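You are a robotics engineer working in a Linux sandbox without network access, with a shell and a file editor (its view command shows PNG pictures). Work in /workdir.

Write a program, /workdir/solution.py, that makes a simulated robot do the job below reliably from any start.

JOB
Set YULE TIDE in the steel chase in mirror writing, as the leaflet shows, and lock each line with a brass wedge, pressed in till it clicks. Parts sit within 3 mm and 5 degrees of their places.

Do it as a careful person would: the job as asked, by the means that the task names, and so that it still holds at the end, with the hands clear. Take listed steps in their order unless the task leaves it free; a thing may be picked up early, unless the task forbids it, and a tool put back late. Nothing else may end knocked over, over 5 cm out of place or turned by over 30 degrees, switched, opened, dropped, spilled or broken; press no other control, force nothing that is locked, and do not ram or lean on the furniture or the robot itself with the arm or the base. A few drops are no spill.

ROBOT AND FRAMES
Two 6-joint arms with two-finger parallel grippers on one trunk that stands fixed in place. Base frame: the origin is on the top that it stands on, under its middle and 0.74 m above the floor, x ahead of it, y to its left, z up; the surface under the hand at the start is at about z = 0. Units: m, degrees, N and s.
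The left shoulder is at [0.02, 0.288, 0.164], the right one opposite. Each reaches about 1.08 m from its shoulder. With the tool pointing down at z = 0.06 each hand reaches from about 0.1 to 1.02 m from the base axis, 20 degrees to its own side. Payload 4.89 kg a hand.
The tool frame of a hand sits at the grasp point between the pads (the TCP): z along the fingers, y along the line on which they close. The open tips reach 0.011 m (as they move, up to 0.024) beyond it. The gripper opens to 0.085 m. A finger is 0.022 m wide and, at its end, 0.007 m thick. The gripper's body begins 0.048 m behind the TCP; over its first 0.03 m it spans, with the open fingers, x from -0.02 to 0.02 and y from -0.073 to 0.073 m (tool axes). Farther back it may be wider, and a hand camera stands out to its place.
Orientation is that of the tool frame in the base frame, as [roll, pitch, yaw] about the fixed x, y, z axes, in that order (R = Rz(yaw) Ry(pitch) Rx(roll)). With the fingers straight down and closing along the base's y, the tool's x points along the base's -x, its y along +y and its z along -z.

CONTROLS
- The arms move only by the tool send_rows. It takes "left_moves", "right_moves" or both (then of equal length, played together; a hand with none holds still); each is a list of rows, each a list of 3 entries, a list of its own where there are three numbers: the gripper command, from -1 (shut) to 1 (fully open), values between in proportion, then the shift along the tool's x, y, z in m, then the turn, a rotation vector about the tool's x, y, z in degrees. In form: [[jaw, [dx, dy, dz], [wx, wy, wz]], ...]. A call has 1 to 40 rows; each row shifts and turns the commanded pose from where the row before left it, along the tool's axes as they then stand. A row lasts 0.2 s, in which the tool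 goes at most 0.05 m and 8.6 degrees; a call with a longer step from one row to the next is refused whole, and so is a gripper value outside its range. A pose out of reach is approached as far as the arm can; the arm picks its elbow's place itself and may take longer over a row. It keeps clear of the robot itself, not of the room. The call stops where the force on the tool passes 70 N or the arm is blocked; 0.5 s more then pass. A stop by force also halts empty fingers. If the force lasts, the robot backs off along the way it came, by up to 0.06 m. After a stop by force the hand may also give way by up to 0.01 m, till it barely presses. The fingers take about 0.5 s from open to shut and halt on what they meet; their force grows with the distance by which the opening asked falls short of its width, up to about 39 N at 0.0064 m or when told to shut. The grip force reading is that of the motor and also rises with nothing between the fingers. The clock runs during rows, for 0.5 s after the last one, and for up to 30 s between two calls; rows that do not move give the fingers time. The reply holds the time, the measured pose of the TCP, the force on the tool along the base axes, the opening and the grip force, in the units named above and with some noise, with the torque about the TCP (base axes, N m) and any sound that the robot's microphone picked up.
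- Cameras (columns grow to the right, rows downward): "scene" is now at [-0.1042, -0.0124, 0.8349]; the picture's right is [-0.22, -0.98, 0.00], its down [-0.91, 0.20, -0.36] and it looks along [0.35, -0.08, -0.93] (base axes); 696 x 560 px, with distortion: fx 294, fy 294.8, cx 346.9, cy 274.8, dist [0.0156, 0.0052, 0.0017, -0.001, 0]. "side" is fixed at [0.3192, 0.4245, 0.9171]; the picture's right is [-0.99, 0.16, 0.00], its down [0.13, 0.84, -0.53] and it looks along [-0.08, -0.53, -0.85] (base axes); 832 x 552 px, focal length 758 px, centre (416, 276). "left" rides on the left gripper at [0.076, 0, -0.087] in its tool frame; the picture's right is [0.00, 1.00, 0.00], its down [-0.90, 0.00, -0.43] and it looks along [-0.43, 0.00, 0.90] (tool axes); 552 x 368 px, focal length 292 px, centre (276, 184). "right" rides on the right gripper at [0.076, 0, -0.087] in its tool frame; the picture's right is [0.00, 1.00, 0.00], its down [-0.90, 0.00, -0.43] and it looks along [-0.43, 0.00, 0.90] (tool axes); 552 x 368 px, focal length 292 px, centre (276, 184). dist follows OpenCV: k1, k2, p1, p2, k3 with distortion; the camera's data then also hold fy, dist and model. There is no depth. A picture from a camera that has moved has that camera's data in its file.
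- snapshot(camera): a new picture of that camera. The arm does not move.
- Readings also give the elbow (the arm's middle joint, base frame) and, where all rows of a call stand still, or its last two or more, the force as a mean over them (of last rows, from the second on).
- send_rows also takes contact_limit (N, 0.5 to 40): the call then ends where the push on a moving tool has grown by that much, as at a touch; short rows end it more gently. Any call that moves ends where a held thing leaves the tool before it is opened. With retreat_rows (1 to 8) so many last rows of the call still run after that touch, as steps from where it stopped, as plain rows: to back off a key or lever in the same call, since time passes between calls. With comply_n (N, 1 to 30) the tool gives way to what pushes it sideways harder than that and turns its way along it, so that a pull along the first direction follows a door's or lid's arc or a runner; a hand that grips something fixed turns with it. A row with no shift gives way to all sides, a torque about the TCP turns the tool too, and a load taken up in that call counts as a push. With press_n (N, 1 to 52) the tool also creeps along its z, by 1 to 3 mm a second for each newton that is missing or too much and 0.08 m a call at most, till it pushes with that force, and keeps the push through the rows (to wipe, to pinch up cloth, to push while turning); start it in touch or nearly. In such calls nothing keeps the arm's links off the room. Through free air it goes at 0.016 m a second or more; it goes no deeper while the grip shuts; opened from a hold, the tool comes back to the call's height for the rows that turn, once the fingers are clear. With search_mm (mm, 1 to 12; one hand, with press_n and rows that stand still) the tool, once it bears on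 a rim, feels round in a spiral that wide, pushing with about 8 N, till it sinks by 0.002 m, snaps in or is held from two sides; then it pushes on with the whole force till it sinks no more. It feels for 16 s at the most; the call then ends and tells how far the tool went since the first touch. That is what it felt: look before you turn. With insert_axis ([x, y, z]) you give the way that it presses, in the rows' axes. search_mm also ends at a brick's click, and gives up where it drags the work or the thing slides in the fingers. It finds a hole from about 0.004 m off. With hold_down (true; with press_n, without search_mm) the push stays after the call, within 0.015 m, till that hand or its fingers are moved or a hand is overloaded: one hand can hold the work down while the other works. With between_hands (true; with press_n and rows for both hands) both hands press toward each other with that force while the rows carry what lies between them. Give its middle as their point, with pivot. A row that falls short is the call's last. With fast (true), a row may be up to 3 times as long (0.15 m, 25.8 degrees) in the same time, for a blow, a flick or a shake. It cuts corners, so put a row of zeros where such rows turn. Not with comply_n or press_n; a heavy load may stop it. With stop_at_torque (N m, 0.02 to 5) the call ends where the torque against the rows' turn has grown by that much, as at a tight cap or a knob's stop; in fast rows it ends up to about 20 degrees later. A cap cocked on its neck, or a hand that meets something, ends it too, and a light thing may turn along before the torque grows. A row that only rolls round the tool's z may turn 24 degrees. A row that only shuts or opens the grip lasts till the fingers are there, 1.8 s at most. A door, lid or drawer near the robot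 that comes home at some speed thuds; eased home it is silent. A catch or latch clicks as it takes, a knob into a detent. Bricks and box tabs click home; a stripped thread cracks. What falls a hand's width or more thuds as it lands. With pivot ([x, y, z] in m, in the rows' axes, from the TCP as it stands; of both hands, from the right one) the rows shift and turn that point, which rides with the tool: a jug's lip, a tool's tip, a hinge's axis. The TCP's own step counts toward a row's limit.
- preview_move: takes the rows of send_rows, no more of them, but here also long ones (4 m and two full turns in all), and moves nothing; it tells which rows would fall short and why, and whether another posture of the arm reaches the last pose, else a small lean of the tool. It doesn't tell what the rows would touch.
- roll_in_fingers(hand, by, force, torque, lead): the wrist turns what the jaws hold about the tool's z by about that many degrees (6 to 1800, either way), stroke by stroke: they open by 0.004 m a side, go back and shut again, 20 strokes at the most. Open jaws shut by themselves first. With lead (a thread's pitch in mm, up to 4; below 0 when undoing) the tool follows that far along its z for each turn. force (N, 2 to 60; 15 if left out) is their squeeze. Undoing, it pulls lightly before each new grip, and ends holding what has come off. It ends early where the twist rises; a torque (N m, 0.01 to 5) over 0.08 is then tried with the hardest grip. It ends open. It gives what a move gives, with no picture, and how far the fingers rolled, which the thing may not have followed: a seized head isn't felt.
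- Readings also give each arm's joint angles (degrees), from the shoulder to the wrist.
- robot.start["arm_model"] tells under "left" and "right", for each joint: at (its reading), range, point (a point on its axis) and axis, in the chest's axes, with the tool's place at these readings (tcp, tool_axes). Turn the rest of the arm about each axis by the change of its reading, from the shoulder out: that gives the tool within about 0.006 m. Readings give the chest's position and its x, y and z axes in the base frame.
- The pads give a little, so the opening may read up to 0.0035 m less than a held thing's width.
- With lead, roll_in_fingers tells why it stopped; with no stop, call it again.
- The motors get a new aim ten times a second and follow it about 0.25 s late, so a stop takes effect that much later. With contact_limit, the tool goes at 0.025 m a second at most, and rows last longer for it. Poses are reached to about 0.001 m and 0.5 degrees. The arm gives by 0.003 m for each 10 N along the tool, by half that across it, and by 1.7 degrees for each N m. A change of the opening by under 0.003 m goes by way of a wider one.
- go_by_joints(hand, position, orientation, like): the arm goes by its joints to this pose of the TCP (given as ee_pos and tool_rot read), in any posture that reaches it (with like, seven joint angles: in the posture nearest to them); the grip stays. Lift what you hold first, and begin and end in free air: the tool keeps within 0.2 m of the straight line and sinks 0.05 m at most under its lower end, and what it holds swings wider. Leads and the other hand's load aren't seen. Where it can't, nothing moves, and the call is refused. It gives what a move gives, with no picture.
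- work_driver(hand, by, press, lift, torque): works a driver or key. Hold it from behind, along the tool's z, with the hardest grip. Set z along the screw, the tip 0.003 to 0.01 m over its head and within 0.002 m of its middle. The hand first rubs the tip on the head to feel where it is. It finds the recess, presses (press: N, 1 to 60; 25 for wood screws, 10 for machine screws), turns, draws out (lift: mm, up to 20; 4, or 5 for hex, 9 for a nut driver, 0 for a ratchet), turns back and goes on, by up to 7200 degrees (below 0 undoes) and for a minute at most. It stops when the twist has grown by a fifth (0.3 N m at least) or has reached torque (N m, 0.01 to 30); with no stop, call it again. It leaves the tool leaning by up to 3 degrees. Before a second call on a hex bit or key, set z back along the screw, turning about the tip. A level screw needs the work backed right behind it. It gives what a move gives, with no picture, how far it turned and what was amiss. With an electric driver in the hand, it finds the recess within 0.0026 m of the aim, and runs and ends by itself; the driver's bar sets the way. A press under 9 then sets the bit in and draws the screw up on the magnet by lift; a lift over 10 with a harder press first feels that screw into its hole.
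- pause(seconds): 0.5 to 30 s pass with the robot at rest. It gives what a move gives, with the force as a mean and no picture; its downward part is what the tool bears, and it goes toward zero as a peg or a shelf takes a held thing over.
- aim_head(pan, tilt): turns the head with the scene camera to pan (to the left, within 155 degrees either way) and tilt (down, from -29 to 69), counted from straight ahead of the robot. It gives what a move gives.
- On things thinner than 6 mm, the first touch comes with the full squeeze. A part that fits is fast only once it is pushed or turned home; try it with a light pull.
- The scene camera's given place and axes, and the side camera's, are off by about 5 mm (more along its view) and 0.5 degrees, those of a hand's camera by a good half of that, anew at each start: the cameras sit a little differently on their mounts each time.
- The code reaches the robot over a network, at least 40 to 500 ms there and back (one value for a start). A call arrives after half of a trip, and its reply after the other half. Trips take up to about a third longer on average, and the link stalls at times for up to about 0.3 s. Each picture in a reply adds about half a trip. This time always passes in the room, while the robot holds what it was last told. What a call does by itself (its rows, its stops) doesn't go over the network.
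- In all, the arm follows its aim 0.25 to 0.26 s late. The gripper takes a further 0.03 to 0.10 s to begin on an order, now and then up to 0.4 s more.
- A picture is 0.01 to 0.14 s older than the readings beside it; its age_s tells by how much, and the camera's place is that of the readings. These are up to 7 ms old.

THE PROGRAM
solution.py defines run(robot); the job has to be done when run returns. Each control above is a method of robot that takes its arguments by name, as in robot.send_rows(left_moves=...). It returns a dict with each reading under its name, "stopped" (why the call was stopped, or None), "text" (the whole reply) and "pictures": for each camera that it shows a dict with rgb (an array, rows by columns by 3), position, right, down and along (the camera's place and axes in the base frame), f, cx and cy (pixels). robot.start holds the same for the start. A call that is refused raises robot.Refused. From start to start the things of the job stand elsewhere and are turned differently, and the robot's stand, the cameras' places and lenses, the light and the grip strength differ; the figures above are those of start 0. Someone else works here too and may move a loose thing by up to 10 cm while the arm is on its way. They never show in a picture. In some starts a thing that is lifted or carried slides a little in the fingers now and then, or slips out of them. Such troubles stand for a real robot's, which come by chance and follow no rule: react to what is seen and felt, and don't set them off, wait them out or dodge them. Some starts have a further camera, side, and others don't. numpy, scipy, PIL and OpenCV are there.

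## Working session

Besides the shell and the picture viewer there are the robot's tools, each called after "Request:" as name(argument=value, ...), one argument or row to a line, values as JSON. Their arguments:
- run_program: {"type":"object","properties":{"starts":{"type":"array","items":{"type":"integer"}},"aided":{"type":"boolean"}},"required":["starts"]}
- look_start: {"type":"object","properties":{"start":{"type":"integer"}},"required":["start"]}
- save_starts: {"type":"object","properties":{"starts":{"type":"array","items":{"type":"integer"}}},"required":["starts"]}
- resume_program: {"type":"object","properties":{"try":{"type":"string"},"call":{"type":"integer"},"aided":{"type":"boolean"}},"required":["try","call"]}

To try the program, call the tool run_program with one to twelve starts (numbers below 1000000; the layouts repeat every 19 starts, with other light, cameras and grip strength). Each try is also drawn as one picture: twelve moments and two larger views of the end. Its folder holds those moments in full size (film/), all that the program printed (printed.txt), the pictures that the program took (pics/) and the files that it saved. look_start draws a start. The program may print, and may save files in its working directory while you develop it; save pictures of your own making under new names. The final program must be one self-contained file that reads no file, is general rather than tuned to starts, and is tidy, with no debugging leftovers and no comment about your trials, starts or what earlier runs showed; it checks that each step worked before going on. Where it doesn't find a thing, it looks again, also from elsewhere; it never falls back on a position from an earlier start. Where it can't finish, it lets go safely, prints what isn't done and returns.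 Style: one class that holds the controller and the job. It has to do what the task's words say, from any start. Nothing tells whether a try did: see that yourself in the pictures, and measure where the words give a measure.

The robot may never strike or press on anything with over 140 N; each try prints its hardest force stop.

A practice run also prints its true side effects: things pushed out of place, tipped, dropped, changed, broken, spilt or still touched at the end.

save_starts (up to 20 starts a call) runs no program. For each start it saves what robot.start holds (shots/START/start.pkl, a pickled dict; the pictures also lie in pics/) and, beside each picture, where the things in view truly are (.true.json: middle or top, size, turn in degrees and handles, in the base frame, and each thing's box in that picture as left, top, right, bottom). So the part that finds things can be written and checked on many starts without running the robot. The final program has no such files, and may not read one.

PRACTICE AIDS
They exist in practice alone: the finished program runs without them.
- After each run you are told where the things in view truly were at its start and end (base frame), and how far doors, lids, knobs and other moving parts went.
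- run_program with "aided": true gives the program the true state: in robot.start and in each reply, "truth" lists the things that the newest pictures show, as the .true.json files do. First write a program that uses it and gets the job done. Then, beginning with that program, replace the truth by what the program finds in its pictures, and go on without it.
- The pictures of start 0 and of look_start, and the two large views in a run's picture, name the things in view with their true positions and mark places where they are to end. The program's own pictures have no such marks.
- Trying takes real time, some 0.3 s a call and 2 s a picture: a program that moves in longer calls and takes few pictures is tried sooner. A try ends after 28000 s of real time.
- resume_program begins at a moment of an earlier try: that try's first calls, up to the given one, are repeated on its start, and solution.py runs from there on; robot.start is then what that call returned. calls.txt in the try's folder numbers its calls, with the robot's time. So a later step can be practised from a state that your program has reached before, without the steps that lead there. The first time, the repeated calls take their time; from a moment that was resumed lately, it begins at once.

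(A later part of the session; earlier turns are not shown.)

Request:
run_program(
  starts=[0,1,2,7,9,10,12,14,15,16,17,18],
  aided=true,
)

```text
start 0: the program ran to its end; ended at 1758 s after 1102 calls; force stops 0; side effects: none; picture: runs/015_start0/film.png
truly, at the start (base frame, m): letter y block middle [0.149, 0.223, 0.017], turned 54.0 degrees; letter u block middle [0.287, -0.31, 0.021], turned -177.0 degrees; letter l block middle [0.15, -0.062, 0.017], turned -93.0 degrees; letter e block middle [0.219, -0.287, 0.021], turned -126.0 degrees; letter t block middle [0.42, -0.107, 0.021], turned -5.0 degrees; letter i block middle [0.148, 0.035, 0.016], turned 47.0 degrees; letter d block middle [0.398, 0.088, 0.021], turned 54.0 degrees; letter e block middle [0.078, 0.111, 0.012], turned 127.0 degrees; brass wedge middle [0.239, -0.412, 0.01], turned -171.0 degrees; brass wedge middle [0.129, -0.197, 0.01], turned 91.0 degrees; type leaflet middle [0.578, 0.007, 0.133], turned -89.0 degrees; letter v block middle [0.4, -0.275, 0.021], turned -85.0 degrees; blue t-shirt middle [0.409, -0.459, 0.038]; grey shirt tray middle [0.405, -0.465, 0.025], turned -90.0 degrees; red t-shirt middle [0.4, 0.379, 0.039]; white shirt tray middle [0.405, 0.375, 0.025], turned -90.0 degrees
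truly, at the end (base frame, m): letter y block middle [0.304, -0.095, 0.024], turned -90.0 degrees; letter u block middle [0.304, -0.063, 0.024], turned -90.0 degrees; letter l block middle [0.304, -0.036, 0.024], turned -90.0 degrees; letter e block middle [0.304, -0.01, 0.024], turned -90.0 degrees; letter t block middle [0.236, -0.091, 0.024], turned -90.0 degrees; letter i block middle [0.236, -0.069, 0.024], turned 90.0 degrees; letter d block middle [0.236, -0.046, 0.024], turned -90.0 degrees; letter e block middle [0.236, -0.015, 0.024], turned -89.0 degrees; brass wedge middle [0.247, -0.417, 0.008], turned -161.0 degrees; brass wedge middle [0.304, 0.013, 0.022], turned 90.0 degrees; red t-shirt middle [0.4, 0.379, 0.039]; blue t-shirt middle [0.409, -0.459, 0.038]; grey shirt tray middle [0.405, -0.465, 0.025], turned -90.0 degrees; white shirt tray middle [0.405, 0.375, 0.025], turned -90.0 degrees; letter v block middle [0.4, -0.275, 0.021], turned -85.0 degrees; letter f block middle [0.32, -0.195, 0.021], turned -87.0 degrees
Setback: the wedge slipped out of the fingers.
Setback: there is no way to take the wedge.
Setback: there is no way to take the wedge.
Setback: there is no way to take the wedge.
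Setback: there is no way to take the wedge.
Setback: there is no way to take the wedge.
Setback: there is no way to take the wedge.
Setback: there is no way to take the wedge.
Setback: the arm was stopped on its way.
Setback: there is no way to take the wedge.
Not set: wedge.
calls 1102 clock 1757.5 real 1937 cpu 155

start 1: the program ran to its end; ended at 896 s after 620 calls; force stops 0; side effects: none; picture: runs/015_start1/film.png
truly, at the start (base frame, m): letter y block middle [0.443, 0.052, 0.021], turned 94.0 degrees; letter u block middle [0.127, -0.086, 0.012], turned -178.0 degrees; letter l block middle [0.225, 0.346, 0.021], turned 142.0 degrees; letter e block middle [0.29, -0.022, 0.021], turned 1.0 degrees; letter t block middle [0.152, 0.007, 0.012], turned 41.0 degrees; letter i block middle [0.328, 0.215, 0.021], turned -91.0 degrees; letter d block middle [0.184, 0.192, 0.012], turned 112.0 degrees; letter e block middle [0.464, 0.145, 0.021], turned -115.0 degrees; brass wedge middle [0.282, -0.131, 0.019], turned 91.0 degrees; brass wedge middle [0.2, 0.078, 0.015], turned -120.0 degrees; type leaflet middle [0.625, 0.105, 0.133], turned -90.0 degrees; red t-shirt middle [0.45, 0.529, 0.039]; letter v block middle [0.45, -0.125, 0.021], turned -85.0 degrees; white shirt tray middle [0.455, 0.525, 0.025], turned -90.0 degrees; letter f block middle [0.37, -0.045, 0.021], turned -87.0 degrees; blue t-shirt middle [0.459, -0.31, 0.038]
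truly, at the end (base frame, m): letter y block middle [0.354, 0.055, 0.024], turned -90.0 degrees; letter u block middle [0.354, 0.087, 0.024], turned -90.0 degrees; letter l block middle [0.354, 0.114, 0.024], turned -90.0 degrees; letter e block middle [0.286, 0.135, 0.024], turned -90.0 degrees; letter t block middle [0.286, 0.059, 0.024], turned -90.0 degrees; letter i block middle [0.286, 0.08, 0.024], turned -90.0 degrees; letter d block middle [0.286, 0.104, 0.024], turned -90.0 degrees; letter e block middle [0.354, 0.14, 0.024], turned -90.0 degrees; brass wedge middle [0.286, 0.157, 0.022], turned 90.0 degrees; brass wedge middle [0.354, 0.162, 0.022], turned -90.0 degrees; blue t-shirt middle [0.459, -0.31, 0.038]; grey shirt tray middle [0.455, -0.315, 0.025], turned -90.0 degrees; red t-shirt middle [0.45, 0.529, 0.039]; letter p block middle [0.28, 0.255, 0.021], turned -96.0 degrees; white shirt tray middle [0.455, 0.525, 0.025], turned -90.0 degrees; letter v block middle [0.45, -0.125, 0.021], turned -85.0 degrees
Both lines are set and locked.
calls 620 clock 896.4 real 1112 cpu 65

start 2: the program ran to its end; ended at 4380 s after 2247 calls; force stops 0; side effects: none; picture: runs/015_start2/film.png
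truly, at the start (base frame, m): letter y block middle [0.15, -0.042, 0.012], turned 95.0 degrees; letter u block middle [0.432, -0.06, 0.021], turned 52.0 degrees; letter l block middle [0.358, 0.266, 0.021], turned 96.0 degrees; letter e block middle [0.472, 0.179, 0.021], turned 84.0 degrees; letter t block middle [0.279, -0.264, 0.021], turned 66.0 degrees; letter i block middle [0.195, 0.176, 0.007], turned 21.0 degrees; letter d block middle [0.258, 0.305, 0.02], turned -166.0 degrees; letter e block middle [0.346, 0.193, 0.021], turned 2.0 degrees; brass wedge middle [0.486, -0.013, 0.019], turned 171.0 degrees; brass wedge middle [0.243, -0.187, 0.019], turned -110.0 degrees; type leaflet middle [0.625, 0.005, 0.133], turned -90.0 degrees; red t-shirt middle [0.45, 0.429, 0.039]; white shirt tray middle [0.455, 0.425, 0.025], turned -90.0 degrees; letter v block middle [0.45, -0.225, 0.021], turned -85.0 degrees; letter f block middle [0.37, -0.145, 0.021], turned -87.0 degrees; type project board middle [0.365, 0.005, 0.005], turned -90.0 degrees
truly, at the end (base frame, m): letter y block middle [0.354, -0.045, 0.024], turned -90.0 degrees; letter u block middle [0.354, -0.013, 0.024], turned -90.0 degrees; letter l block middle [0.354, 0.014, 0.024], turned -90.0 degrees; letter e block middle [0.472, 0.179, 0.021], turned 84.0 degrees; letter t block middle [0.286, -0.041, 0.024], turned -90.0 degrees; letter i block middle [0.359, 0.192, 0.021], turned 30.0 degrees; letter d block middle [0.258, 0.306, 0.019], turned -167.0 degrees; letter e block middle [0.354, 0.04, 0.024], turned -90.0 degrees; brass wedge middle [0.486, -0.013, 0.019], turned 171.0 degrees; brass wedge middle [0.354, 0.063, 0.022], turned -90.0 degrees; red t-shirt middle [0.45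, 0.429, 0.039]; blue t-shirt middle [0.459, -0.41, 0.038]; white shirt tray middle [0.455, 0.425, 0.025], turned -90.0 degrees; letter v block middle [0.45, -0.225, 0.021], turned -85.0 degrees; grey shirt tray middle [0.455, -0.415, 0.025], turned -90.0 degrees; letter f block middle [0.37, -0.145, 0.021], turned -87.0 degrees
Not set: I, D, E, wedge.
calls 2247 clock 4380.1 real 5268 cpu 1023

start 7: the program ran to its end; ended at 1451 s after 973 calls; force stops 0; side effects: none; picture: runs/015_start7/film.png
truly, at the start (base frame, m): letter y block middle [0.268, 0.208, 0.021], turned 87.0 degrees; letter u block middle [0.275, -0.369, 0.012], turned 157.0 degrees; letter l block middle [0.203, 0.029, 0.018], turned -48.0 degrees; letter e block middle [0.496, 0.025, 0.021], turned -170.0 degrees; letter t block middle [0.189, 0.162, 0.015], turned 138.0 degrees; letter i block middle [0.332, 0.214, 0.021], turned 95.0 degrees; letter d block middle [0.424, 0.184, 0.021], turned 2.0 degrees; letter e block middle [0.188, 0.262, 0.014], turned -143.0 degrees; brass wedge middle [0.352, -0.258, 0.019], turned 55.0 degrees; brass wedge middle [0.184, -0.1, 0.01], turned 164.0 degrees; type leaflet middle [0.633, -0.007, 0.133], turned -90.0 degrees; red t-shirt middle [0.45, 0.429, 0.039]; white shirt tray middle [0.455, 0.425, 0.025], turned -90.0 degrees; letter v block middle [0.45, -0.225, 0.021], turned -85.0 degrees; letter f block middle [0.37, -0.145, 0.021], turned -87.0 degrees; type project board middle [0.365, 0.005, 0.005], turned -90.0 degrees
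truly, at the end (base frame, m): letter y block middle [0.354, -0.045, 0.024], turned -90.0 degrees; letter u block middle [0.354, -0.013, 0.024], turned -90.0 degrees; letter l block middle [0.354, 0.014, 0.024], turned -90.0 degrees; letter e block middle [0.354, 0.04, 0.024], turned -90.0 degrees; letter t block middle [0.286, -0.041, 0.024], turned -90.0 degrees; letter i block middle [0.286, -0.02, 0.024], turned 90.0 degrees; letter d block middle [0.286, 0.004, 0.024], turned -90.0 degrees; letter e block middle [0.286, 0.036, 0.024], turned -90.0 degrees; brass wedge middle [0.286, 0.057, 0.022], turned 90.0 degrees; brass wedge middle [0.354, 0.062, 0.022], turned -90.0 degrees; red t-shirt middle [0.45, 0.429, 0.039]; blue t-shirt middle [0.459, -0.41, 0.038]; grey shirt tray middle [0.455, -0.415, 0.025], turned -90.0 degrees; white shirt tray middle [0.455, 0.425, 0.025], turned -90.0 degrees; letter v block middle [0.45, -0.225, 0.021], turned -85.0 degrees; letter f block middle [0.37, -0.145, 0.021], turned -87.0 degrees
Setback: the wedge slipped out of the fingers.
Setback: the arm was stopped on its way.
Setback: the arm was stopped on its way.
Both lines are set and locked.
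calls 973 clock 1451.3 real 1803 cpu 152

start 9: the program ran to its end; ended at 1667 s after 937 calls; force stops 0; side effects: none; picture: runs/015_start9/film.png
truly, at the start (base frame, m): letter y block middle [0.434, -0.028, 0.021], turned 16.0 degrees; letter u block middle [0.41, -0.14, 0.021], turned -134.0 degrees; letter l block middle [0.153, -0.017, 0.018], turned -111.0 degrees; letter e block middle [0.415, -0.195, 0.021], turned -95.0 degrees; letter t block middle [0.142, -0.174, 0.012], turned -21.0 degrees; letter i block middle [0.151, 0.213, 0.012], turned 13.0 degrees; letter d block middle [0.432, 0.12, 0.021], turned 85.0 degrees; letter e block middle [0.167, 0.122, 0.021], turned -167.0 degrees; brass wedge middle [0.159, -0.268, 0.017], turned -60.0 degrees; brass wedge middle [0.309, -0.352, 0.008], turned 90.0 degrees; type leaflet middle [0.578, -0.033, 0.133], turned -90.0 degrees; letter v block middle [0.4, -0.275, 0.021], turned -85.0 degrees; blue t-shirt middle [0.409, -0.46, 0.038]; letter f block middle [0.32, -0.195, 0.021], turned -87.0 degrees; grey shirt tray middle [0.405, -0.466, 0.025], turned -90.0 degrees; red t-shirt middle [0.4, 0.379, 0.039]
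truly, at the end (base frame, m): letter y block middle [0.304, -0.095, 0.024], turned -90.0 degrees; letter u block middle [0.303, -0.063, 0.024], turned -90.0 degrees; letter l block middle [0.304, -0.036, 0.024], turned -90.0 degrees; letter e block middle [0.303, -0.009, 0.024], turned -90.0 degrees; letter t block middle [0.235, -0.091, 0.024], turned -90.0 degrees; letter i block middle [0.235, -0.069, 0.024], turned 90.0 degrees; letter d block middle [0.236, -0.046, 0.024], turned -90.0 degrees; letter e block middle [0.235, -0.015, 0.024], turned -90.0 degrees; brass wedge middle [0.303, 0.013, 0.022], turned 90.0 degrees; brass wedge middle [0.309, -0.352, 0.008], turned 90.0 degrees; blue t-shirt middle [0.409, -0.46, 0.038]; red t-shirt middle [0.4, 0.379, 0.039]; grey shirt tray middle [0.405, -0.466, 0.025], turned -90.0 degrees; white shirt tray middle [0.405, 0.375, 0.025], turned -90.0 degrees; letter v block middle [0.4, -0.275, 0.021], turned -85.0 degrees; letter f block middle [0.32, -0.195, 0.021], turned -87.0 degrees
Setback: the arm was stopped on its way.
Setback: the fingers missed the D.
Setback: there is no way to take the wedge.
Setback: there is no way to take the wedge.
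Setback: there is no way to take the wedge.
Setback: there is no way to take the wedge.
Setback: there is no way to take the wedge.
Setback: there is no way to take the wedge.
Setback: there is no way to take the wedge.
Setback: there is no way to take the wedge.
Not set: wedge.
calls 937 clock 1667.2 real 1864 cpu 159

start 10: the program ran to its end; ended at 1072 s after 811 calls; force stops 0; side effects: none; picture: runs/015_start10/film.png
truly, at the start (base frame, m): letter y block middle [0.202, 0.142, 0.017], turned -34.0 degrees; letter u block middle [0.237, -0.254, 0.021], turned 111.0 degrees; letter l block middle [0.453, 0.15, 0.021], turned 19.0 degrees; letter e block middle [0.314, -0.2, 0.021], turned 163.0 degrees; letter t block middle [0.184, -0.019, 0.012], turned 50.0 degrees; letter i block middle [0.445, 0.254, 0.021], turned 156.0 degrees; letter d block middle [0.334, 0.256, 0.021], turned 177.0 degrees; letter e block middle [0.365, 0.193, 0.021], turned 92.0 degrees; brass wedge middle [0.488, -0.015, 0.019], turned -160.0 degrees; brass wedge middle [0.16, -0.304, 0.01], turned 89.0 degrees; type leaflet middle [0.625, 0.005, 0.133], turned -90.0 degrees; red t-shirt middle [0.45, 0.429, 0.039]; white shirt tray middle [0.455, 0.425, 0.025], turned -90.0 degrees; letter v block middle [0.45, -0.225, 0.021], turned -85.0 degrees; letter f block middle [0.37, -0.145, 0.021], turned -87.0 degrees; type project board middle [0.365, 0.005, 0.005], turned -90.0 degrees
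truly, at the end (base frame, m): letter y block middle [0.354, -0.045, 0.024], turned -90.0 degrees; letter u block middle [0.354, -0.013, 0.024], turned -90.0 degrees; letter l block middle [0.354, 0.014, 0.024], turned -90.0 degrees; letter e block middle [0.286, 0.035, 0.024], turned -90.0 degrees; letter t block middle [0.286, -0.041, 0.024], turned -90.0 degrees; letter i block middle [0.286, -0.019, 0.024], turned 90.0 degrees; letter d block middle [0.286, 0.004, 0.024], turned -90.0 degrees; letter e block middle [0.354, 0.04, 0.024], turned -90.0 degrees; brass wedge middle [0.354, 0.062, 0.022], turned -90.0 degrees; brass wedge middle [0.286, 0.057, 0.022], turned 90.0 degrees; red t-shirt middle [0.45, 0.429, 0.039]; blue t-shirt middle [0.459, -0.41, 0.038]; white shirt tray middle [0.455, 0.425, 0.025], turned -90.0 degrees; letter v block middle [0.45, -0.225, 0.021], turned -85.0 degrees; grey shirt tray middle [0.455, -0.415, 0.025], turned -90.0 degrees; letter f block middle [0.37, -0.145, 0.021], turned -87.0 degrees
Setback: there is no way to take the wedge.
Setback: there is no way to take the wedge.
Setback: there is no way to take the wedge.
Both lines are set and locked.
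calls 811 clock 1071.7 real 1267 cpu 74

start 12: the program ran to its end; ended at 1101 s after 694 calls; force stops 0; side effects: none; picture: runs/015_start12/film.png
truly, at the start (base frame, m): letter y block middle [0.437, 0.086, 0.021], turned 77.0 degrees; letter u block middle [0.306, -0.268, 0.021], turned 118.0 degrees; letter l block middle [0.178, 0.276, 0.021], turned -37.0 degrees; letter e block middle [0.372, -0.281, 0.021], turned -92.0 degrees; letter t block middle [0.112, -0.085, 0.012], turned -69.0 degrees; letter i block middle [0.14, 0.049, 0.012], turned -43.0 degrees; letter d block middle [0.451, 0.282, 0.021], turned -139.0 degrees; letter e block middle [0.375, 0.279, 0.021], turned -168.0 degrees; brass wedge middle [0.33, 0.129, 0.019], turned 116.0 degrees; brass wedge middle [0.432, -0.076, 0.019], turned -94.0 degrees; type leaflet middle [0.575, 0.005, 0.133], turned -90.0 degrees; red t-shirt middle [0.4, 0.429, 0.039]; letter v block middle [0.4, -0.225, 0.021], turned -85.0 degrees; white shirt tray middle [0.405, 0.425, 0.025], turned -90.0 degrees; letter f block middle [0.32, -0.145, 0.021], turned -87.0 degrees; type project board middle [0.315, 0.005, 0.005], turned -90.0 degrees
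truly, at the end (base frame, m): letter y block middle [0.303, -0.045, 0.024], turned -90.0 degrees; letter u block middle [0.303, -0.013, 0.024], turned -90.0 degrees; letter l block middle [0.303, 0.014, 0.024], turned -90.0 degrees; letter e block middle [0.236, 0.035, 0.024], turned -90.0 degrees; letter t block middle [0.236, -0.041, 0.024], turned -90.0 degrees; letter i block middle [0.236, -0.019, 0.024], turned -90.0 degrees; letter d block middle [0.236, 0.004, 0.024], turned -90.0 degrees; letter e block middle [0.303, 0.04, 0.024], turned -90.0 degrees; brass wedge middle [0.304, 0.062, 0.022], turned -90.0 degrees; brass wedge middle [0.236, 0.058, 0.022], turned -90.0 degrees; red t-shirt middle [0.4, 0.429, 0.039]; blue t-shirt middle [0.409, -0.41, 0.038]; white shirt tray middle [0.405, 0.425, 0.025], turned -90.0 degrees; grey shirt tray middle [0.405, -0.415, 0.025], turned -90.0 degrees; letter v block middle [0.4, -0.225, 0.021], turned -85.0 degrees; letter f block middle [0.32, -0.145, 0.021], turned -87.0 degrees
Both lines are set and locked.
calls 694 clock 1100.6 real 1302 cpu 71

start 14: the program ran to its end; ended at 1302 s after 860 calls; force stops 0; side effects: none; picture: runs/015_start14/film.png
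truly, at the start (base frame, m): letter y block middle [0.349, 0.172, 0.021], turned 20.0 degrees; letter u block middle [0.152, -0.204, 0.012], turned -132.0 degrees; letter l block middle [0.41, 0.145, 0.021], turned -126.0 degrees; letter e block middle [0.467, -0.088, 0.021], turned 108.0 degrees; letter t block middle [0.479, 0.094, 0.021], turned 110.0 degrees; letter i block middle [0.343, 0.291, 0.021], turned 171.0 degrees; letter d block middle [0.274, 0.267, 0.021], turned 179.0 degrees; letter e block middle [0.22, 0.148, 0.021], turned 99.0 degrees; brass wedge middle [0.247, -0.233, 0.019], turned -53.0 degrees; brass wedge middle [0.223, -0.14, 0.019], turned -19.0 degrees; type leaflet middle [0.625, 0.005, 0.133], turned -90.0 degrees; red t-shirt middle [0.45, 0.429, 0.039]; letter v block middle [0.45, -0.225, 0.021], turned -85.0 degrees; white shirt tray middle [0.455, 0.425, 0.025], turned -90.0 degrees; letter f block middle [0.37, -0.145, 0.021], turned -87.0 degrees; type project board middle [0.365, 0.005, 0.005], turned -90.0 degrees
truly, at the end (base frame, m): letter y block middle [0.354, -0.044, 0.024], turned -90.0 degrees; letter u block middle [0.354, -0.013, 0.024], turned -90.0 degrees; letter l block middle [0.353, 0.015, 0.024], turned -90.0 degrees; letter e block middle [0.353, 0.04, 0.024], turned -90.0 degrees; letter t block middle [0.286, -0.04, 0.024], turned -90.0 degrees; letter i block middle [0.286, -0.019, 0.024], turned -90.0 degrees; letter d block middle [0.286, 0.005, 0.024], turned -90.0 degrees; letter e block middle [0.286, 0.036, 0.024], turned -90.0 degrees; brass wedge middle [0.286, 0.058, 0.022], turned 90.0 degrees; brass wedge middle [0.354, 0.063, 0.022], turned 90.0 degrees; red t-shirt middle [0.45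, 0.429, 0.039]; blue t-shirt middle [0.459, -0.41, 0.038]; grey shirt tray middle [0.455, -0.415, 0.025], turned -90.0 degrees; white shirt tray middle [0.455, 0.425, 0.025], turned -90.0 degrees; letter v block middle [0.45, -0.225, 0.021], turned -85.0 degrees; letter f block middle [0.37, -0.145, 0.021], turned -87.0 degrees
Setback: the fingers missed the L.
Setback: the D is not in its place.
Both lines are set and locked.
calls 860 clock 1301.5 real 1585 cpu 95

start 15: the program ran to its end; ended at 978 s after 689 calls; force stops 0; side effects: none; picture: runs/015_start15/film.png
truly, at the start (base frame, m): letter y block middle [0.24, 0.277, 0.021], turned -171.0 degrees; letter u block middle [0.437, -0.06, 0.021], turned -92.0 degrees; letter l block middle [0.489, 0.281, 0.021], turned 71.0 degrees; letter e block middle [0.355, -0.212, 0.021], turned 135.0 degrees; letter t block middle [0.276, -0.231, 0.021], turned 2.0 degrees; letter i block middle [0.369, 0.228, 0.021], turned -62.0 degrees; letter d block middle [0.202, 0.002, 0.017], turned 179.0 degrees; letter e block middle [0.24, 0.219, 0.021], turned 73.0 degrees; brass wedge middle [0.247, -0.288, 0.019], turned 91.0 degrees; brass wedge middle [0.431, 0.004, 0.019], turned 144.0 degrees; letter v block middle [0.45, -0.225, 0.021], turned -85.0 degrees; type leaflet middle [0.625, 0.005, 0.133], turned -90.0 degrees; letter f block middle [0.37, -0.145, 0.021], turned -87.0 degrees; blue t-shirt middle [0.459, -0.41, 0.038]; red t-shirt middle [0.45, 0.429, 0.039]; white shirt tray middle [0.455, 0.425, 0.025], turned -90.0 degrees
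truly, at the end (base frame, m): letter y block middle [0.354, -0.044, 0.024], turned -90.0 degrees; letter u block middle [0.354, -0.013, 0.024], turned -90.0 degrees; letter l block middle [0.354, 0.015, 0.024], turned -90.0 degrees; letter e block middle [0.354, 0.041, 0.024], turned -90.0 degrees; letter t block middle [0.286, -0.041, 0.024], turned -90.0 degrees; letter i block middle [0.286, -0.019, 0.024], turned 90.0 degrees; letter d block middle [0.285, 0.005, 0.024], turned -90.0 degrees; letter e block middle [0.285, 0.036, 0.024], turned -90.0 degrees; brass wedge middle [0.353, 0.063, 0.022], turned -90.0 degrees; brass wedge middle [0.286, 0.058, 0.022], turned -90.0 degrees; red t-shirt middle [0.45, 0.429, 0.039]; blue t-shirt middle [0.459, -0.41, 0.038]; white shirt tray middle [0.455, 0.425, 0.025], turned -90.0 degrees; letter v block middle [0.45, -0.225, 0.021], turned -85.0 degrees; grey shirt tray middle [0.455, -0.415, 0.025], turned -90.0 degrees; letter f block middle [0.37, -0.145, 0.021], turned -87.0 degrees
Setback: the E is not in its place.
Both lines are set and locked.
calls 689 clock 977.6 real 1207 cpu 64

start 16: the program ran to its end; ended at 1427 s after 1013 calls; force stops 0; side effects: none; picture: runs/015_start16/film.png
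truly, at the start (base frame, m): letter y block middle [0.335, 0.251, 0.021], turned -114.0 degrees; letter u block middle [0.289, -0.274, 0.021], turned -95.0 degrees; letter l block middle [0.166, 0.258, 0.021], turned -174.0 degrees; letter e block middle [0.277, -0.206, 0.021], turned 95.0 degrees; letter t block middle [0.088, 0.017, 0.012], turned -29.0 degrees; letter i block middle [0.414, 0.057, 0.021], turned 73.0 degrees; letter d block middle [0.232, 0.317, 0.017], turned 49.0 degrees; letter e block middle [0.136, 0.117, 0.012], turned -9.0 degrees; brass wedge middle [0.142, -0.076, 0.01], turned 17.0 degrees; brass wedge middle [0.146, -0.136, 0.008], turned 3.0 degrees; red t-shirt middle [0.4, 0.429, 0.039]; white shirt tray middle [0.405, 0.425, 0.025], turned -90.0 degrees; type leaflet middle [0.58, -0.019, 0.133], turned -90.0 degrees; type project board middle [0.315, 0.005, 0.005], turned -90.0 degrees; steel type chase middle [0.27, 0.005, 0.016], turned -90.0 degrees; letter p block middle [0.23, 0.155, 0.021], turned -96.0 degrees
truly, at the end (base frame, m): letter y block middle [0.304, -0.045, 0.024], turned -90.0 degrees; letter u block middle [0.304, -0.013, 0.024], turned -90.0 degrees; letter l block middle [0.304, 0.015, 0.024], turned -89.0 degrees; letter e block middle [0.304, 0.041, 0.024], turned -89.0 degrees; letter t block middle [0.236, -0.041, 0.024], turned -90.0 degrees; letter i block middle [0.236, -0.019, 0.024], turned 90.0 degrees; letter d block middle [0.232, 0.317, 0.017], turned 49.0 degrees; letter e block middle [0.136, 0.117, 0.012], turned -9.0 degrees; brass wedge middle [0.304, 0.063, 0.022], turned 90.0 degrees; brass wedge middle [0.146, -0.136, 0.008], turned 3.0 degrees; red t-shirt middle [0.4, 0.429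, 0.039]; blue t-shirt middle [0.409, -0.41, 0.038]; grey shirt tray middle [0.405, -0.415, 0.025], turned -90.0 degrees; white shirt tray middle [0.405, 0.425, 0.025], turned -90.0 degrees; letter v block middle [0.4, -0.225, 0.021], turned -85.0 degrees; letter f block middle [0.32, -0.145, 0.021], turned -87.0 degrees
Setback: the L slipped out of the fingers.
Setback: the fingers missed the L.
Setback: there is no way to take the D.
Setback: there is no way to take the D.
Setback: there is no way to take the D.
Setback: there is no way to take the D.
Setback: there is no way to take the D.
Setback: there is no way to take the D.
Setback: there is no way to take the D.
Setback: there is no way to take the D.
Not set: D, E, wedge.
calls 1013 clock 1426.5 real 1744 cpu 160

start 17: the program ran to its end; ended at 989 s after 679 calls; force stops 0; side effects: none; picture: runs/015_start17/film.png
truly, at the start (base frame, m): letter y block middle [0.115, 0.159, 0.012], turned -25.0 degrees; letter u block middle [0.198, -0.304, 0.021], turned 68.0 degrees; letter l block middle [0.078, 0.071, 0.012], turned -137.0 degrees; letter e block middle [0.335, -0.328, 0.021], turned 141.0 degrees; letter t block middle [0.431, 0.04, 0.021], turned 62.0 degrees; letter i block middle [0.287, 0.215, 0.021], turned 57.0 degrees; letter d block middle [0.385, -0.033, 0.021], turned 158.0 degrees; letter e block middle [0.387, 0.17, 0.021], turned 131.0 degrees; brass wedge middle [0.448, -0.134, 0.019], turned 163.0 degrees; brass wedge middle [0.237, -0.192, 0.019], turned 13.0 degrees; type leaflet middle [0.575, -0.045, 0.133], turned -90.0 degrees; red t-shirt middle [0.4, 0.379, 0.039]; letter v block middle [0.4, -0.275, 0.021], turned -85.0 degrees; white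 shirt tray middle [0.405, 0.375, 0.025], turned -90.0 degrees; letter f block middle [0.32, -0.195, 0.021], turned -87.0 degrees; type project board middle [0.315, -0.045, 0.005], turned -90.0 degrees
truly, at the end (base frame, m): letter y block middle [0.303, -0.095, 0.024], turned -90.0 degrees; letter u block middle [0.303, -0.063, 0.024], turned -90.0 degrees; letter l block middle [0.304, -0.035, 0.024], turned -90.0 degrees; letter e block middle [0.235, -0.015, 0.024], turned -90.0 degrees; letter t block middle [0.236, -0.091, 0.024], turned -90.0 degrees; letter i block middle [0.235, -0.07, 0.024], turned 90.0 degrees; letter d block middle [0.235, -0.046, 0.024], turned -90.0 degrees; letter e block middle [0.304, -0.01, 0.024], turned -90.0 degrees; brass wedge middle [0.235, 0.007, 0.022], turned 90.0 degrees; brass wedge middle [0.303, 0.013, 0.022], turned 90.0 degrees; red t-shirt middle [0.4, 0.379, 0.039]; blue t-shirt middle [0.409, -0.46, 0.038]; white shirt tray middle [0.405, 0.375, 0.025], turned -90.0 degrees; grey shirt tray middle [0.405, -0.465, 0.025], turned -90.0 degrees; letter v block middle [0.4, -0.275, 0.021], turned -85.0 degrees; letter f block middle [0.32, -0.195, 0.021], turned -87.0 degrees
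Both lines are set and locked.
calls 679 clock 988.6 real 1193 cpu 63

start 18: the program ran to its end; ended at 1205 s after 918 calls; force stops 0; side effects: none; picture: runs/015_start18/film.png
truly, at the start (base frame, m): letter y block middle [0.434, -0.072, 0.021], turned 117.0 degrees; letter u block middle [0.094, -0.284, 0.012], turned 12.0 degrees; letter l block middle [0.135, 0.121, 0.012], turned -118.0 degrees; letter e block middle [0.403, -0.181, 0.021], turned 176.0 degrees; letter t block middle [0.211, -0.398, 0.018], turned -66.0 degrees; letter i block middle [0.255, 0.121, 0.021], turned -59.0 degrees; letter d block middle [0.309, 0.033, 0.021], turned 176.0 degrees; letter e block middle [0.414, 0.175, 0.021], turned -141.0 degrees; brass wedge middle [0.21, -0.296, 0.019], turned 27.0 degrees; brass wedge middle [0.131, -0.105, 0.01], turned -89.0 degrees; type leaflet middle [0.575, -0.095, 0.133], turned -90.0 degrees; blue t-shirt middle [0.409, -0.509, 0.038]; grey shirt tray middle [0.405, -0.515, 0.025], turned -90.0 degrees; type project board middle [0.315, -0.095, 0.005], turned -90.0 degrees; steel type chase middle [0.27, -0.095, 0.016], turned -90.0 degrees; letter p block middle [0.23, 0.055, 0.021], turned -96.0 degrees
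truly, at the end (base frame, m): letter y block middle [0.304, -0.144, 0.024], turned -90.0 degrees; letter u block middle [0.304, -0.113, 0.024], turned -90.0 degrees; letter l block middle [0.304, -0.085, 0.024], turned -90.0 degrees; letter e block middle [0.304, -0.059, 0.024], turned -90.0 degrees; letter t block middle [0.212, -0.399, 0.018], turned -67.0 degrees; letter i block middle [0.255, 0.121, 0.021], turned -59.0 degrees; letter d block middle [0.309, 0.033, 0.021], turned 176.0 degrees; letter e block middle [0.414, 0.175, 0.021], turned -141.0 degrees; brass wedge middle [0.21, -0.296, 0.019], turned 27.0 degrees; brass wedge middle [0.304, -0.037, 0.022], turned -90.0 degrees; red t-shirt middle [0.4, 0.329, 0.039]; blue t-shirt middle [0.409, -0.509, 0.038]; white shirt tray middle [0.405, 0.325, 0.025], turned -90.0 degrees; grey shirt tray middle [0.405, -0.515, 0.025], turned -90.0 degrees; letter v block middle [0.4, -0.325, 0.021], turned -85.0 degrees; letter f block middle [0.32, -0.245, 0.021], turned -87.0 degrees
Setback: the L slipped out of the fingers.
Setback: there is no way to take the T.
Setback: there is no way to take the T.
Setback: there is no way to take the T.
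Setback: there is no way to take the T.
Setback: there is no way to take the T.
Setback: the arm was stopped on its way.
Setback: the arm was stopped on its way.
Setback: there is no way to take the T.
Setback: there is no way to take the T.
Not set: T, I, D, E, wedge.
calls 918 clock 1204.7 real 1507 cpu 134
```

```bash
cd /workdir/runs; for s in 0 16 18 9; do echo "=== $s"; n=$(grep -n -m1 -E "SETBACK (there is no way|the wedge slipped)" 015_start$s/trace.txt | cut -d: -f1); sed -n "$((n>14?n-14:1)),$((n+8))p" 015_start$s/trace.txt | cut -c1-210; done
```

```text
=== 0
[711]      feel True [3.3 0.6 1.9] [-0.3 -0.   0.6] [-0.4, 0.2, -0.1] 
[718]     follow_chase chase q1.14 d [-0.2 -0.4  0. ] [0. 0. 0.] 
[727]   identify 2 wedge t0 q0.93 sure [ 0.238 -0.411  0.01 ] {} | true wedge t0 err [-0.9  1.1 -0.5] dyaw -0.3
[727]   way wedge left c4.0 SET lean0 ax1 sp14
[731] preview: left hand would fall short: row 16 (row 16: the arm would meet the other arm; short by 0.013 m and 0.0 degrees; no clear posture reaches the last pose
[731]   way wedge left c4.5 SET lean0 ax1 sp14
[732] preview: left hand would fall short: row 16 (row 16: the arm would meet the other arm; short by 0.022 m and 0.0 degrees; no clear posture reaches the last pose
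[732]   way wedge left c5.0 SET lean0 ax1 sp8
[734] preview: left hand would fall short: row 16 (row 16: the arm would meet the other arm; short by 0.013 m and 0.0 degrees; no clear posture reaches the last pose
[734]   way wedge left c5.5 SET lean0 ax1 sp8
[735] preview: left hand would fall short: row 16 (row 16: the arm would meet the other arm; short by 0.022 m and 0.0 degrees; no clear posture reaches the last pose
[735]   way wedge right c13.1 shift lean20 ax1 sp14
[742]     pick_up wedge q0.76 d [-0.1 -0.3  0. ] [0.  0.  0.4] 
[749] stopped: stopped in row 3 (right hand): the held thing left the tool; the commanded pose is now the measured one
[749] SETBACK the wedge slipped out of the fingers
[848] SURVEY 2 cpu 23 chase [ 0.2696 -0.0438] -90.04 V(399,-274 t0 q0.90) P(230,106 t0 q0.87) F(319,-194 t0 q0.86) wedge(247,-416 t90 q0.80)
[858]   identify 2 wedge t90 q0.87 sure [ 0.246 -0.415  0.008] {} | true wedge t90 err [-0.6  1.7  0. ] dyaw -0.1
[859] preview: right hand would fall short: row 5, 6, 7, 8, 9 (row 5: the arm would meet the robot's body; short by 0.003 m and 3.0 degrees; another posture of the a
[860] preview: right hand would fall short: row 6, 7, 8, 9, 10 (row 6: the arm would meet the robot's body; short by 0.002 m and 3.0 degrees; another posture of the 
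[861] preview: right hand would fall short: row 9, 10, 11 (row 9: the arm would meet the robot's body; short by 0.005 m and 7.0 degrees; another posture of the arm r
[867]   identify 3 wedge t90 q0.82 sure [ 0.247 -0.415  0.008] {} | true wedge t90 err [-0.4  1.6  0. ] dyaw -0.2
[868] preview: right hand would fall short: row 6, 7, 8, 9, 10, 11, 12, 20, 21, 22 (row 6: the arm would meet the robot's body; short by 0.006 m and 15.0 degrees; no
[869] preview: right hand would fall short: row 23, 24 (row 23: the arm would meet the robot's body; short by 0.03 m and 0.0 degrees; no clear posture reaches the la
=== 16
[788]   way D right c14.0 shift lean13 ax1 sp14
[789] preview: right hand would fall short: row 16, 17, 18 (row 16: the arm would meet the other arm; short by 0.049 m and 13.0 degrees; no clear posture reaches the
[789]   way D right c14.4 shift lean13 ax1 sp14
[790] preview: right hand would fall short: row 16, 17, 18 (row 16: the arm would meet the other arm; short by 0.045 m and 12.0 degrees; no clear posture reaches the
[790]   way D right c14.4 shift lean13 ax1 sp14
[791] preview: right hand would fall short: row 16, 17, 18 (row 16: the arm would meet the other arm; short by 0.045 m and 12.0 degrees; no clear posture reaches the
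[791]   way D right c14.6 shift lean13 ax1 sp8
[793] preview: right hand would fall short: row 16, 17, 18 (row 16: the arm would meet the other arm; short by 0.037 m and 10.0 degrees; no clear posture reaches the
[793]   way D right c14.8 shift lean13 ax1 sp8
[794] preview: right hand would fall short: row 16, 17, 18 (row 16: the arm would meet the other arm; short by 0.043 m and 12.0 degrees; no clear posture reaches the
[794]   way D right c15.0 shift lean13 ax1 sp8
[795] preview: right hand would fall short: row 16, 17, 18 (row 16: the arm would meet the other arm; short by 0.048 m and 13.0 degrees; no clear posture reaches the
[795]   way D right c15.2 shift lean13 ax1 sp8
[796] preview: right hand would fall short: row 16, 17, 18 (row 16: the arm would meet the other arm; short by 0.037 m and 10.0 degrees; no clear posture reaches the
[796] SETBACK there is no way to take the D
[808]   identify 2 D t13 q0.83 sure [0.232 0.317 0.016] {} | true D t13 err [-0.4  0.3 -1.1] dyaw 0.1
[812]   identify 3 D t13 q0.83 sure [0.232 0.317 0.016] {} | true D t13 err [-0.4  0.4 -1.2] dyaw 0.1
[812]   way D right c4.3 SET lean13 ax1 sp14
[816] preview: right hand would fall short: row 16, 17, 18 (row 16: the arm would meet the other arm; short by 0.044 m and 12.0 degrees; no clear posture reaches the
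[816]   way D right c5.3 SET lean13 ax1 sp8
[818] preview: right hand would fall short: row 16, 17, 18 (row 16: the arm would meet the other arm; short by 0.044 m and 12.0 degrees; no clear posture reaches the
[818]   way D right c13.5 shift lean13 ax1 sp14
[820] preview: right hand would fall short: row 16, 17, 18 (row 16: the arm would meet the other arm; short by 0.043 m and 12.0 degrees; no clear posture reaches the
=== 18
[597] preview: right hand would fall short: row 16, 17, 18, 19, 20 (row 16: the arm would meet the robot's body; short by 0.002 m and 7.0 degrees; no clear posture r
[598] preview: right hand would fall short: row 20, 21, 22 (row 20: the arm would meet the robot's body; short by 0.02 m and 0.0 degrees; no clear posture reaches th
[599] preview: right hand would fall short: row 23, 24, 25 (row 23: the arm would meet the robot's body; short by 0.019 m and 0.0 degrees; no clear posture reaches t
[600] preview: right hand would fall short: row 25, 26, 27 (row 25: the arm would meet the robot's body; short by 0.026 m and 0.0 degrees; no clear posture reaches t
[600]   way T right c16.1 shift lean22 ax0 sp8
[602] preview: right hand would fall short: row 3, 4, 5, 6, 7, 8 (row 3: the arm would meet the robot's body; short by 0.006 m and 4.0 degrees; no clear posture reac
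[603] preview: right hand would fall short: row 5, 6, 7, 8, 9, 10 (row 5: the arm would meet the robot's body; short by 0.01 m and 6.0 degrees; no clear posture reac
[604] preview: right hand would fall short: row 10, 11, 12, 13 (row 10: the arm would meet the robot's body; short by 0.006 m and 4.0 degrees; no clear posture reach
[605] preview: right hand would fall short: row 14, 15, 16, 17 (row 14: the arm would meet the robot's body; short by 0.008 m and 0.0 degrees; no clear posture reach
[605]   way T right c16.4 shift lean22 ax0 sp8
[606] preview: right hand would fall short: row 17, 18, 19, 20 (row 17: the arm would meet the robot's body; short by 0.003 m and 11.0 degrees; no clear posture reac
[607] preview: right hand would fall short: row 20, 21, 22 (row 20: the arm would meet the robot's body; short by 0.01 m and 0.0 degrees; no clear posture reaches th
[608] preview: right hand would fall short: row 23, 24, 25 (row 23: the arm would meet the robot's body; short by 0.008 m and 0.0 degrees; no clear posture reaches t
[609] preview: right hand would fall short: row 25, 26, 27 (row 25: the arm would meet the robot's body; short by 0.02 m and 0.0 degrees; no clear posture reaches th
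[609] SETBACK there is no way to take the T
[616] preview: right hand would fall short: row 7, 8, 9, 10, 11, 12, 13, 14, 15, 16, 17, 18, 19 (row 7: the arm would meet the robot's body; short by 0.002 m and 9.0
[617] preview: right hand would fall short: row 18, 19, 20, 21 (row 18: the arm would meet the robot's body; short by 0.003 m and 15.0 degrees; another posture of th
[623]   identify 2 T t21 q0.89 sure [ 0.21  -0.4    0.017] {} | true T t21 err [-1.9 -0.6 -0.6] dyaw 0.2
[624] preview: right hand would fall short: row 4, 5, 6, 18, 19 (row 4: the arm would meet the robot's body; short by 0.001 m and 7.0 degrees; another posture of the
[625] preview: right hand would fall short: row 21 (row 21: the arm would meet the robot's body; short by 0.049 m and 0.0 degrees; another posture of the arm reaches
[626] preview: right hand would fall short: row 23 (row 23: the arm would meet the robot's body; short by 0.051 m and 0.0 degrees; another posture of the arm reaches
[627] preview: right hand would fall short: row 25 (row 25: the arm would meet the robot's body; short by 0.054 m and 0.0 degrees; another posture of the arm reaches
[633]     look from [ 0.11 -0.44  0.15] -> [ 0.19 -0.4   0.19]
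=== 9
[726]     follow_chase chase q1.02 d [-1.  -0.6  0. ] [0.  0.  0.2] 
[735]   identify 2 E t4 q0.74 sure [0.168 0.124 0.018] {} | true E t0 err [ 0.5  1.8 -2.9] dyaw -0.1
[735]   way E right c2.2 SET lean4 ax1 sp14
[742]     pick_up E q0.76 d [0.6 1.5 0. ] [-0.   0.   0.2] 
[747] INSERT E right clock 1306
[751]     SLID E [ 0.8 -0.2 -3.3] tilt 1 vs 0 yaw -90.0
[751]     follow_chase chase q1.02 d [ 0.2 -1.5  0. ] [ 0.  0. -0.] 
[759]      feel False [-8.7 -0.4 -2.6] [-0.1 -0.1  0. ] [0.3, 1.0, 0.7] 
[761]      feel False [ 1.1 -0.7  1. ] [ 0.  -0.   0.1] [0.3, 2.6, -0.7] 
[768]     follow_chase chase q1.08 d [ 0.5 -1.4  0. ] [0. 0. 0.] 
[768]     is_seated E q0.79 d [ 1.  -1.8  0. ] [0. 0. 0.] 
[777]   identify 2 wedge t94 q0.86 sure [ 0.307 -0.352  0.009] {} | true wedge t90 err [-1.6 -0.1  1. ] dyaw 7.5
[781]   identify 3 wedge t90 q0.88 sure [ 0.308 -0.353  0.008] {} | true wedge t90 err [-1.3 -0.6  0. ] dyaw 0.2
[787]   identify 4 wedge t90 q0.79 sure [ 0.308 -0.353  0.008] {} | true wedge t90 err [-1.2 -0.6  0. ] dyaw 0.2
[787] SETBACK there is no way to take the wedge
[798]   identify 2 wedge t96 q0.77 sure [ 0.307 -0.352  0.009] {} | true wedge t90 err [-1.5  0.3  1.2] dyaw 24.4
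[802]   identify 3 wedge t90 q0.79 sure [ 0.308 -0.352  0.008] {} | true wedge t90 err [-1.1 -0.3  0. ] dyaw 0.2
[808]   identify 4 wedge t90 q0.72 sure [ 0.308 -0.352  0.008] {} | true wedge t90 err [-1.  -0.3  0. ] dyaw 0.2
[808] SETBACK there is no way to take the wedge
[819]   identify 2 wedge t97 q0.74 sure [ 0.308 -0.352  0.009] {} | true wedge t90 err [-1.5  0.3  1. ] dyaw 21.7
[823]   identify 3 wedge t90 q0.79 sure [ 0.308 -0.352  0.008] {} | true wedge t90 err [-1.  -0.4  0. ] dyaw 0.2
[829]   identify 4 wedge t90 q0.72 sure [ 0.308 -0.352  0.008] {} | true wedge t90 err [-1.  -0.3  0. ] dyaw 0.2
[829] SETBACK there is no way to take the wedge
```

```bash
cd /workdir/runs; echo "=== 2"; grep -n "LAID" 015_start2/trace.txt | head -5; n=$(grep -n -m1 "LAID I" 015_start2/trace.txt | cut -d: -f1); sed -n "$((n-8)),$((n+22))p" 015_start2/trace.txt | cut -c1-190; echo; grep -B3 "arm was stopped" 015_start*/trace.txt | cut -c1-220
```

```text
=== 2
64:[434] LAID I [0.378 0.174 0.016] t90 lean20
71:[473] LAID I [0.378 0.174 0.016] t90 lean0
78:[512] LAID I [0.378 0.174 0.016] t90 lean0
85:[551] LAID I [0.378 0.174 0.016] t90 lean0
92:[590] LAID I [0.378 0.174 0.016] t90 lean0
[384]      feel False [1.4 0.4 2.4] [-0.3 -0.2  0.9] [-0.4, 1.2, -0.7] 
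[391]     follow_chase chase q1.10 d [0.2 0.6 0. ] [ 0.  0. -0.] 
[401]   identify 2 I t90 q0.85 unsure [0.195 0.176 0.007] {} | true I t90 err [0.4 0.1 0. ] dyaw -36.3
[407]   identify 3 I t90 q0.83 sure [0.195 0.176 0.007] {} | true I t90 err [0.4 0.3 0. ] dyaw -36.2
[411]   identify 4 I t90 q0.82 sure [0.195 0.176 0.007] {} | true I t90 err [0.4 0.2 0. ] dyaw -36.2
[415]   identify 5 I t90 q0.80 sure [0.195 0.176 0.007] {} | true I t90 err [0.5 0.3 0. ] dyaw -36.2
[415]   way I left c23.1 shift lean20 ax1 sp14
[420]     pick_up I q0.65 d [0.  0.1 0.1] [-0.2  0.  -0. ] 
[434] LAID I [0.378 0.174 0.016] t90 lean20
[443]   identify 2 I t90 q0.95 sure [0.378 0.178 0.016] {} | true I t90 err [0.1 3.6 0. ] dyaw 37.1
[447]   identify 3 I t90 q0.97 sure [0.378 0.178 0.016] {} | true I t90 err [0.3 3.7 0. ] dyaw 37.3
[451]   identify 4 I t90 q0.98 sure [0.378 0.178 0.016] {} | true I t90 err [0.4 3.5 0. ] dyaw 37.3
[455]   identify 5 I t90 q0.88 sure [0.378 0.178 0.016] {} | true I t90 err [0.3 3.6 0. ] dyaw 37.3
[455]   way I left c20.9 shift lean0 ax2 sp14
[460]     pick_up I q0.79 d [ 0.  -0.3  0.5] [0.1 0.  0. ] 
[473] LAID I [0.378 0.174 0.016] t90 lean0
[482]   identify 2 I t90 q0.93 sure [0.377 0.174 0.016] {} | true I t90 err [0.2 0.9 0. ] dyaw 13.1
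[486]   identify 3 I t90 q0.97 sure [0.377 0.174 0.016] {} | true I t90 err [0.2 1.  0. ] dyaw 13.1
[490]   identify 4 I t90 q0.93 sure [0.38  0.175 0.016] {} | true I t90 err [2.8 2.4 0. ] dyaw 13.1
[494]   identify 5 I t90 q0.90 sure [0.377 0.174 0.016] {} | true I t90 err [0.2 1.  0. ] dyaw 13.1
[494]   way I left c20.9 shift lean0 ax2 sp14
[499]     pick_up I q0.93 d [ 0.  -0.1 -0.1] [-0.3  0.   0. ] 
[512] LAID I [0.378 0.174 0.016] t90 lean0
[521]   identify 2 I t90 q0.94 sure [0.382 0.175 0.016] {} | true I t90 err [2.6 2.3 0. ] dyaw 13.2
[525]   identify 3 I t90 q1.00 sure [0.382 0.175 0.016] {} | true I t90 err [2.6 2.3 0. ] dyaw 13.0
[529]   identify 4 I t90 q1.00 sure [0.381 0.175 0.016] {} | true I t90 err [2.4 2.3 0. ] dyaw 13.0
[533]   identify 5 I t90 q0.92 sure [0.381 0.175 0.016] {} | true I t90 err [2.4 2.3 0. ] dyaw 13.1
[533]   way I left c20.9 shift lean0 ax2 sp14
[538]     pick_up I q0.93 d [ 0.  -0.2 -0.2] [-0.2  0.   0. ] 
[551] LAID I [0.378 0.174 0.016] t90 lean0
[560]   identify 2 I t90 q1.00 sure [0.382 0.175 0.016] {} | true I t90 err [3.7 2.  0. ] dyaw 13.0

015_start0/trace.txt-[1060] preview: right hand would fall short: row 18 (row 18: the arm would meet the robot's body; short by 0.084 m and 0.0 degrees; no clear posture reaches the last 
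015_start0/trace.txt-[1067]   identify 4 wedge t90 q0.85 sure [ 0.247 -0.415  0.008] {} | true wedge t90 err [-0.5  1.5  0. ] dyaw -0.2
015_start0/trace.txt-[1067] SETBACK there is no way to take the wedge
015_start0/trace.txt:[1070] SETBACK the arm was stopped on its way
--
015_start18/trace.txt-[805] preview: right hand would fall short: row 21 (row 21: the arm would meet the robot's body; short by 0.048 m and 0.0 degrees; another posture of the arm reaches
015_start18/trace.txt-[806] preview: right hand would fall short: row 23 (row 23: the arm would meet the robot's body; short by 0.05 m and 0.0 degrees; another posture of the arm reaches 
015_start18/trace.txt-[807] preview: right hand would fall short: row 25 (row 25: the arm would meet the robot's body; short by 0.052 m and 0.0 degrees; another posture of the arm reaches
015_start18/trace.txt:[810] SETBACK the arm was stopped on its way
015_start18/trace.txt-[811] preview: right hand would fall short: row 1, 2, 3, 4, 5, 6, 7, 8, 9, 10, 11, 12, 13, 14, 15, 16, 17, 18, 19, 20, 21, 22 (row 1: the arm would meet the robot's 
015_start18/trace.txt-[812] preview: right hand would fall short: row 2, 3, 4, 5, 6, 7, 8, 9, 10, 11, 12, 13, 14 (row 2: the arm would meet the robot's body; short by 0.003 m and 13.0 deg
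015_start18/trace.txt:[814] SETBACK the arm was stopped on its way
--
015_start7/trace.txt-[471]   way wedge right c15.8 shift lean50 ax1 sp14
015_start7/trace.txt-[473] preview: right hand would fall short: row 15, 16, 17 (row 15: the arm would meet the robot's body; short by 0.013 m and 5.0 degrees; another posture of the arm
015_start7/trace.txt-[474] preview: right hand would fall short: row 17 (row 17: the arm would meet the robot's body; short by 0.02 m and 0.0 degrees; another posture of the arm reaches 
015_start7/trace.txt:[479] SETBACK the arm was stopped on its way
--
015_start7/trace.txt-[500]   identify 5 wedge t90 q0.85 sure [ 0.165 -0.117  0.008] {} | true wedge t90 err [-0.5  0.8  0. ] dyaw 0.5
015_start7/trace.txt-[500]   way wedge right c15.8 shift lean50 ax1 sp14
015_start7/trace.txt-[502] preview: right hand would fall short: row 15, 16, 17 (row 15: the arm would meet the robot's body; short by 0.014 m and 6.0 degrees; another posture of the arm
015_start7/trace.txt:[507] SETBACK the arm was stopped on its way
--
015_start9/trace.txt-[348]     follow_chase chase q1.01 d [ 0.6 -1.4  0. ] [0.  0.  0.1] 
015_start9/trace.txt-[348]     is_seated E q0.81 d [-0.6 -1.6  0. ] [ 0.   0.  -0.4] 
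015_start9/trace.txt-[357]   identify 2 wedge t19 q0.76 sure [ 0.155 -0.268  0.014] {} | true wedge t24 err [-3.6 -1.  -3.1] dyaw 1.0
015_start9/trace.txt:[359] SETBACK the arm was stopped on its way
```

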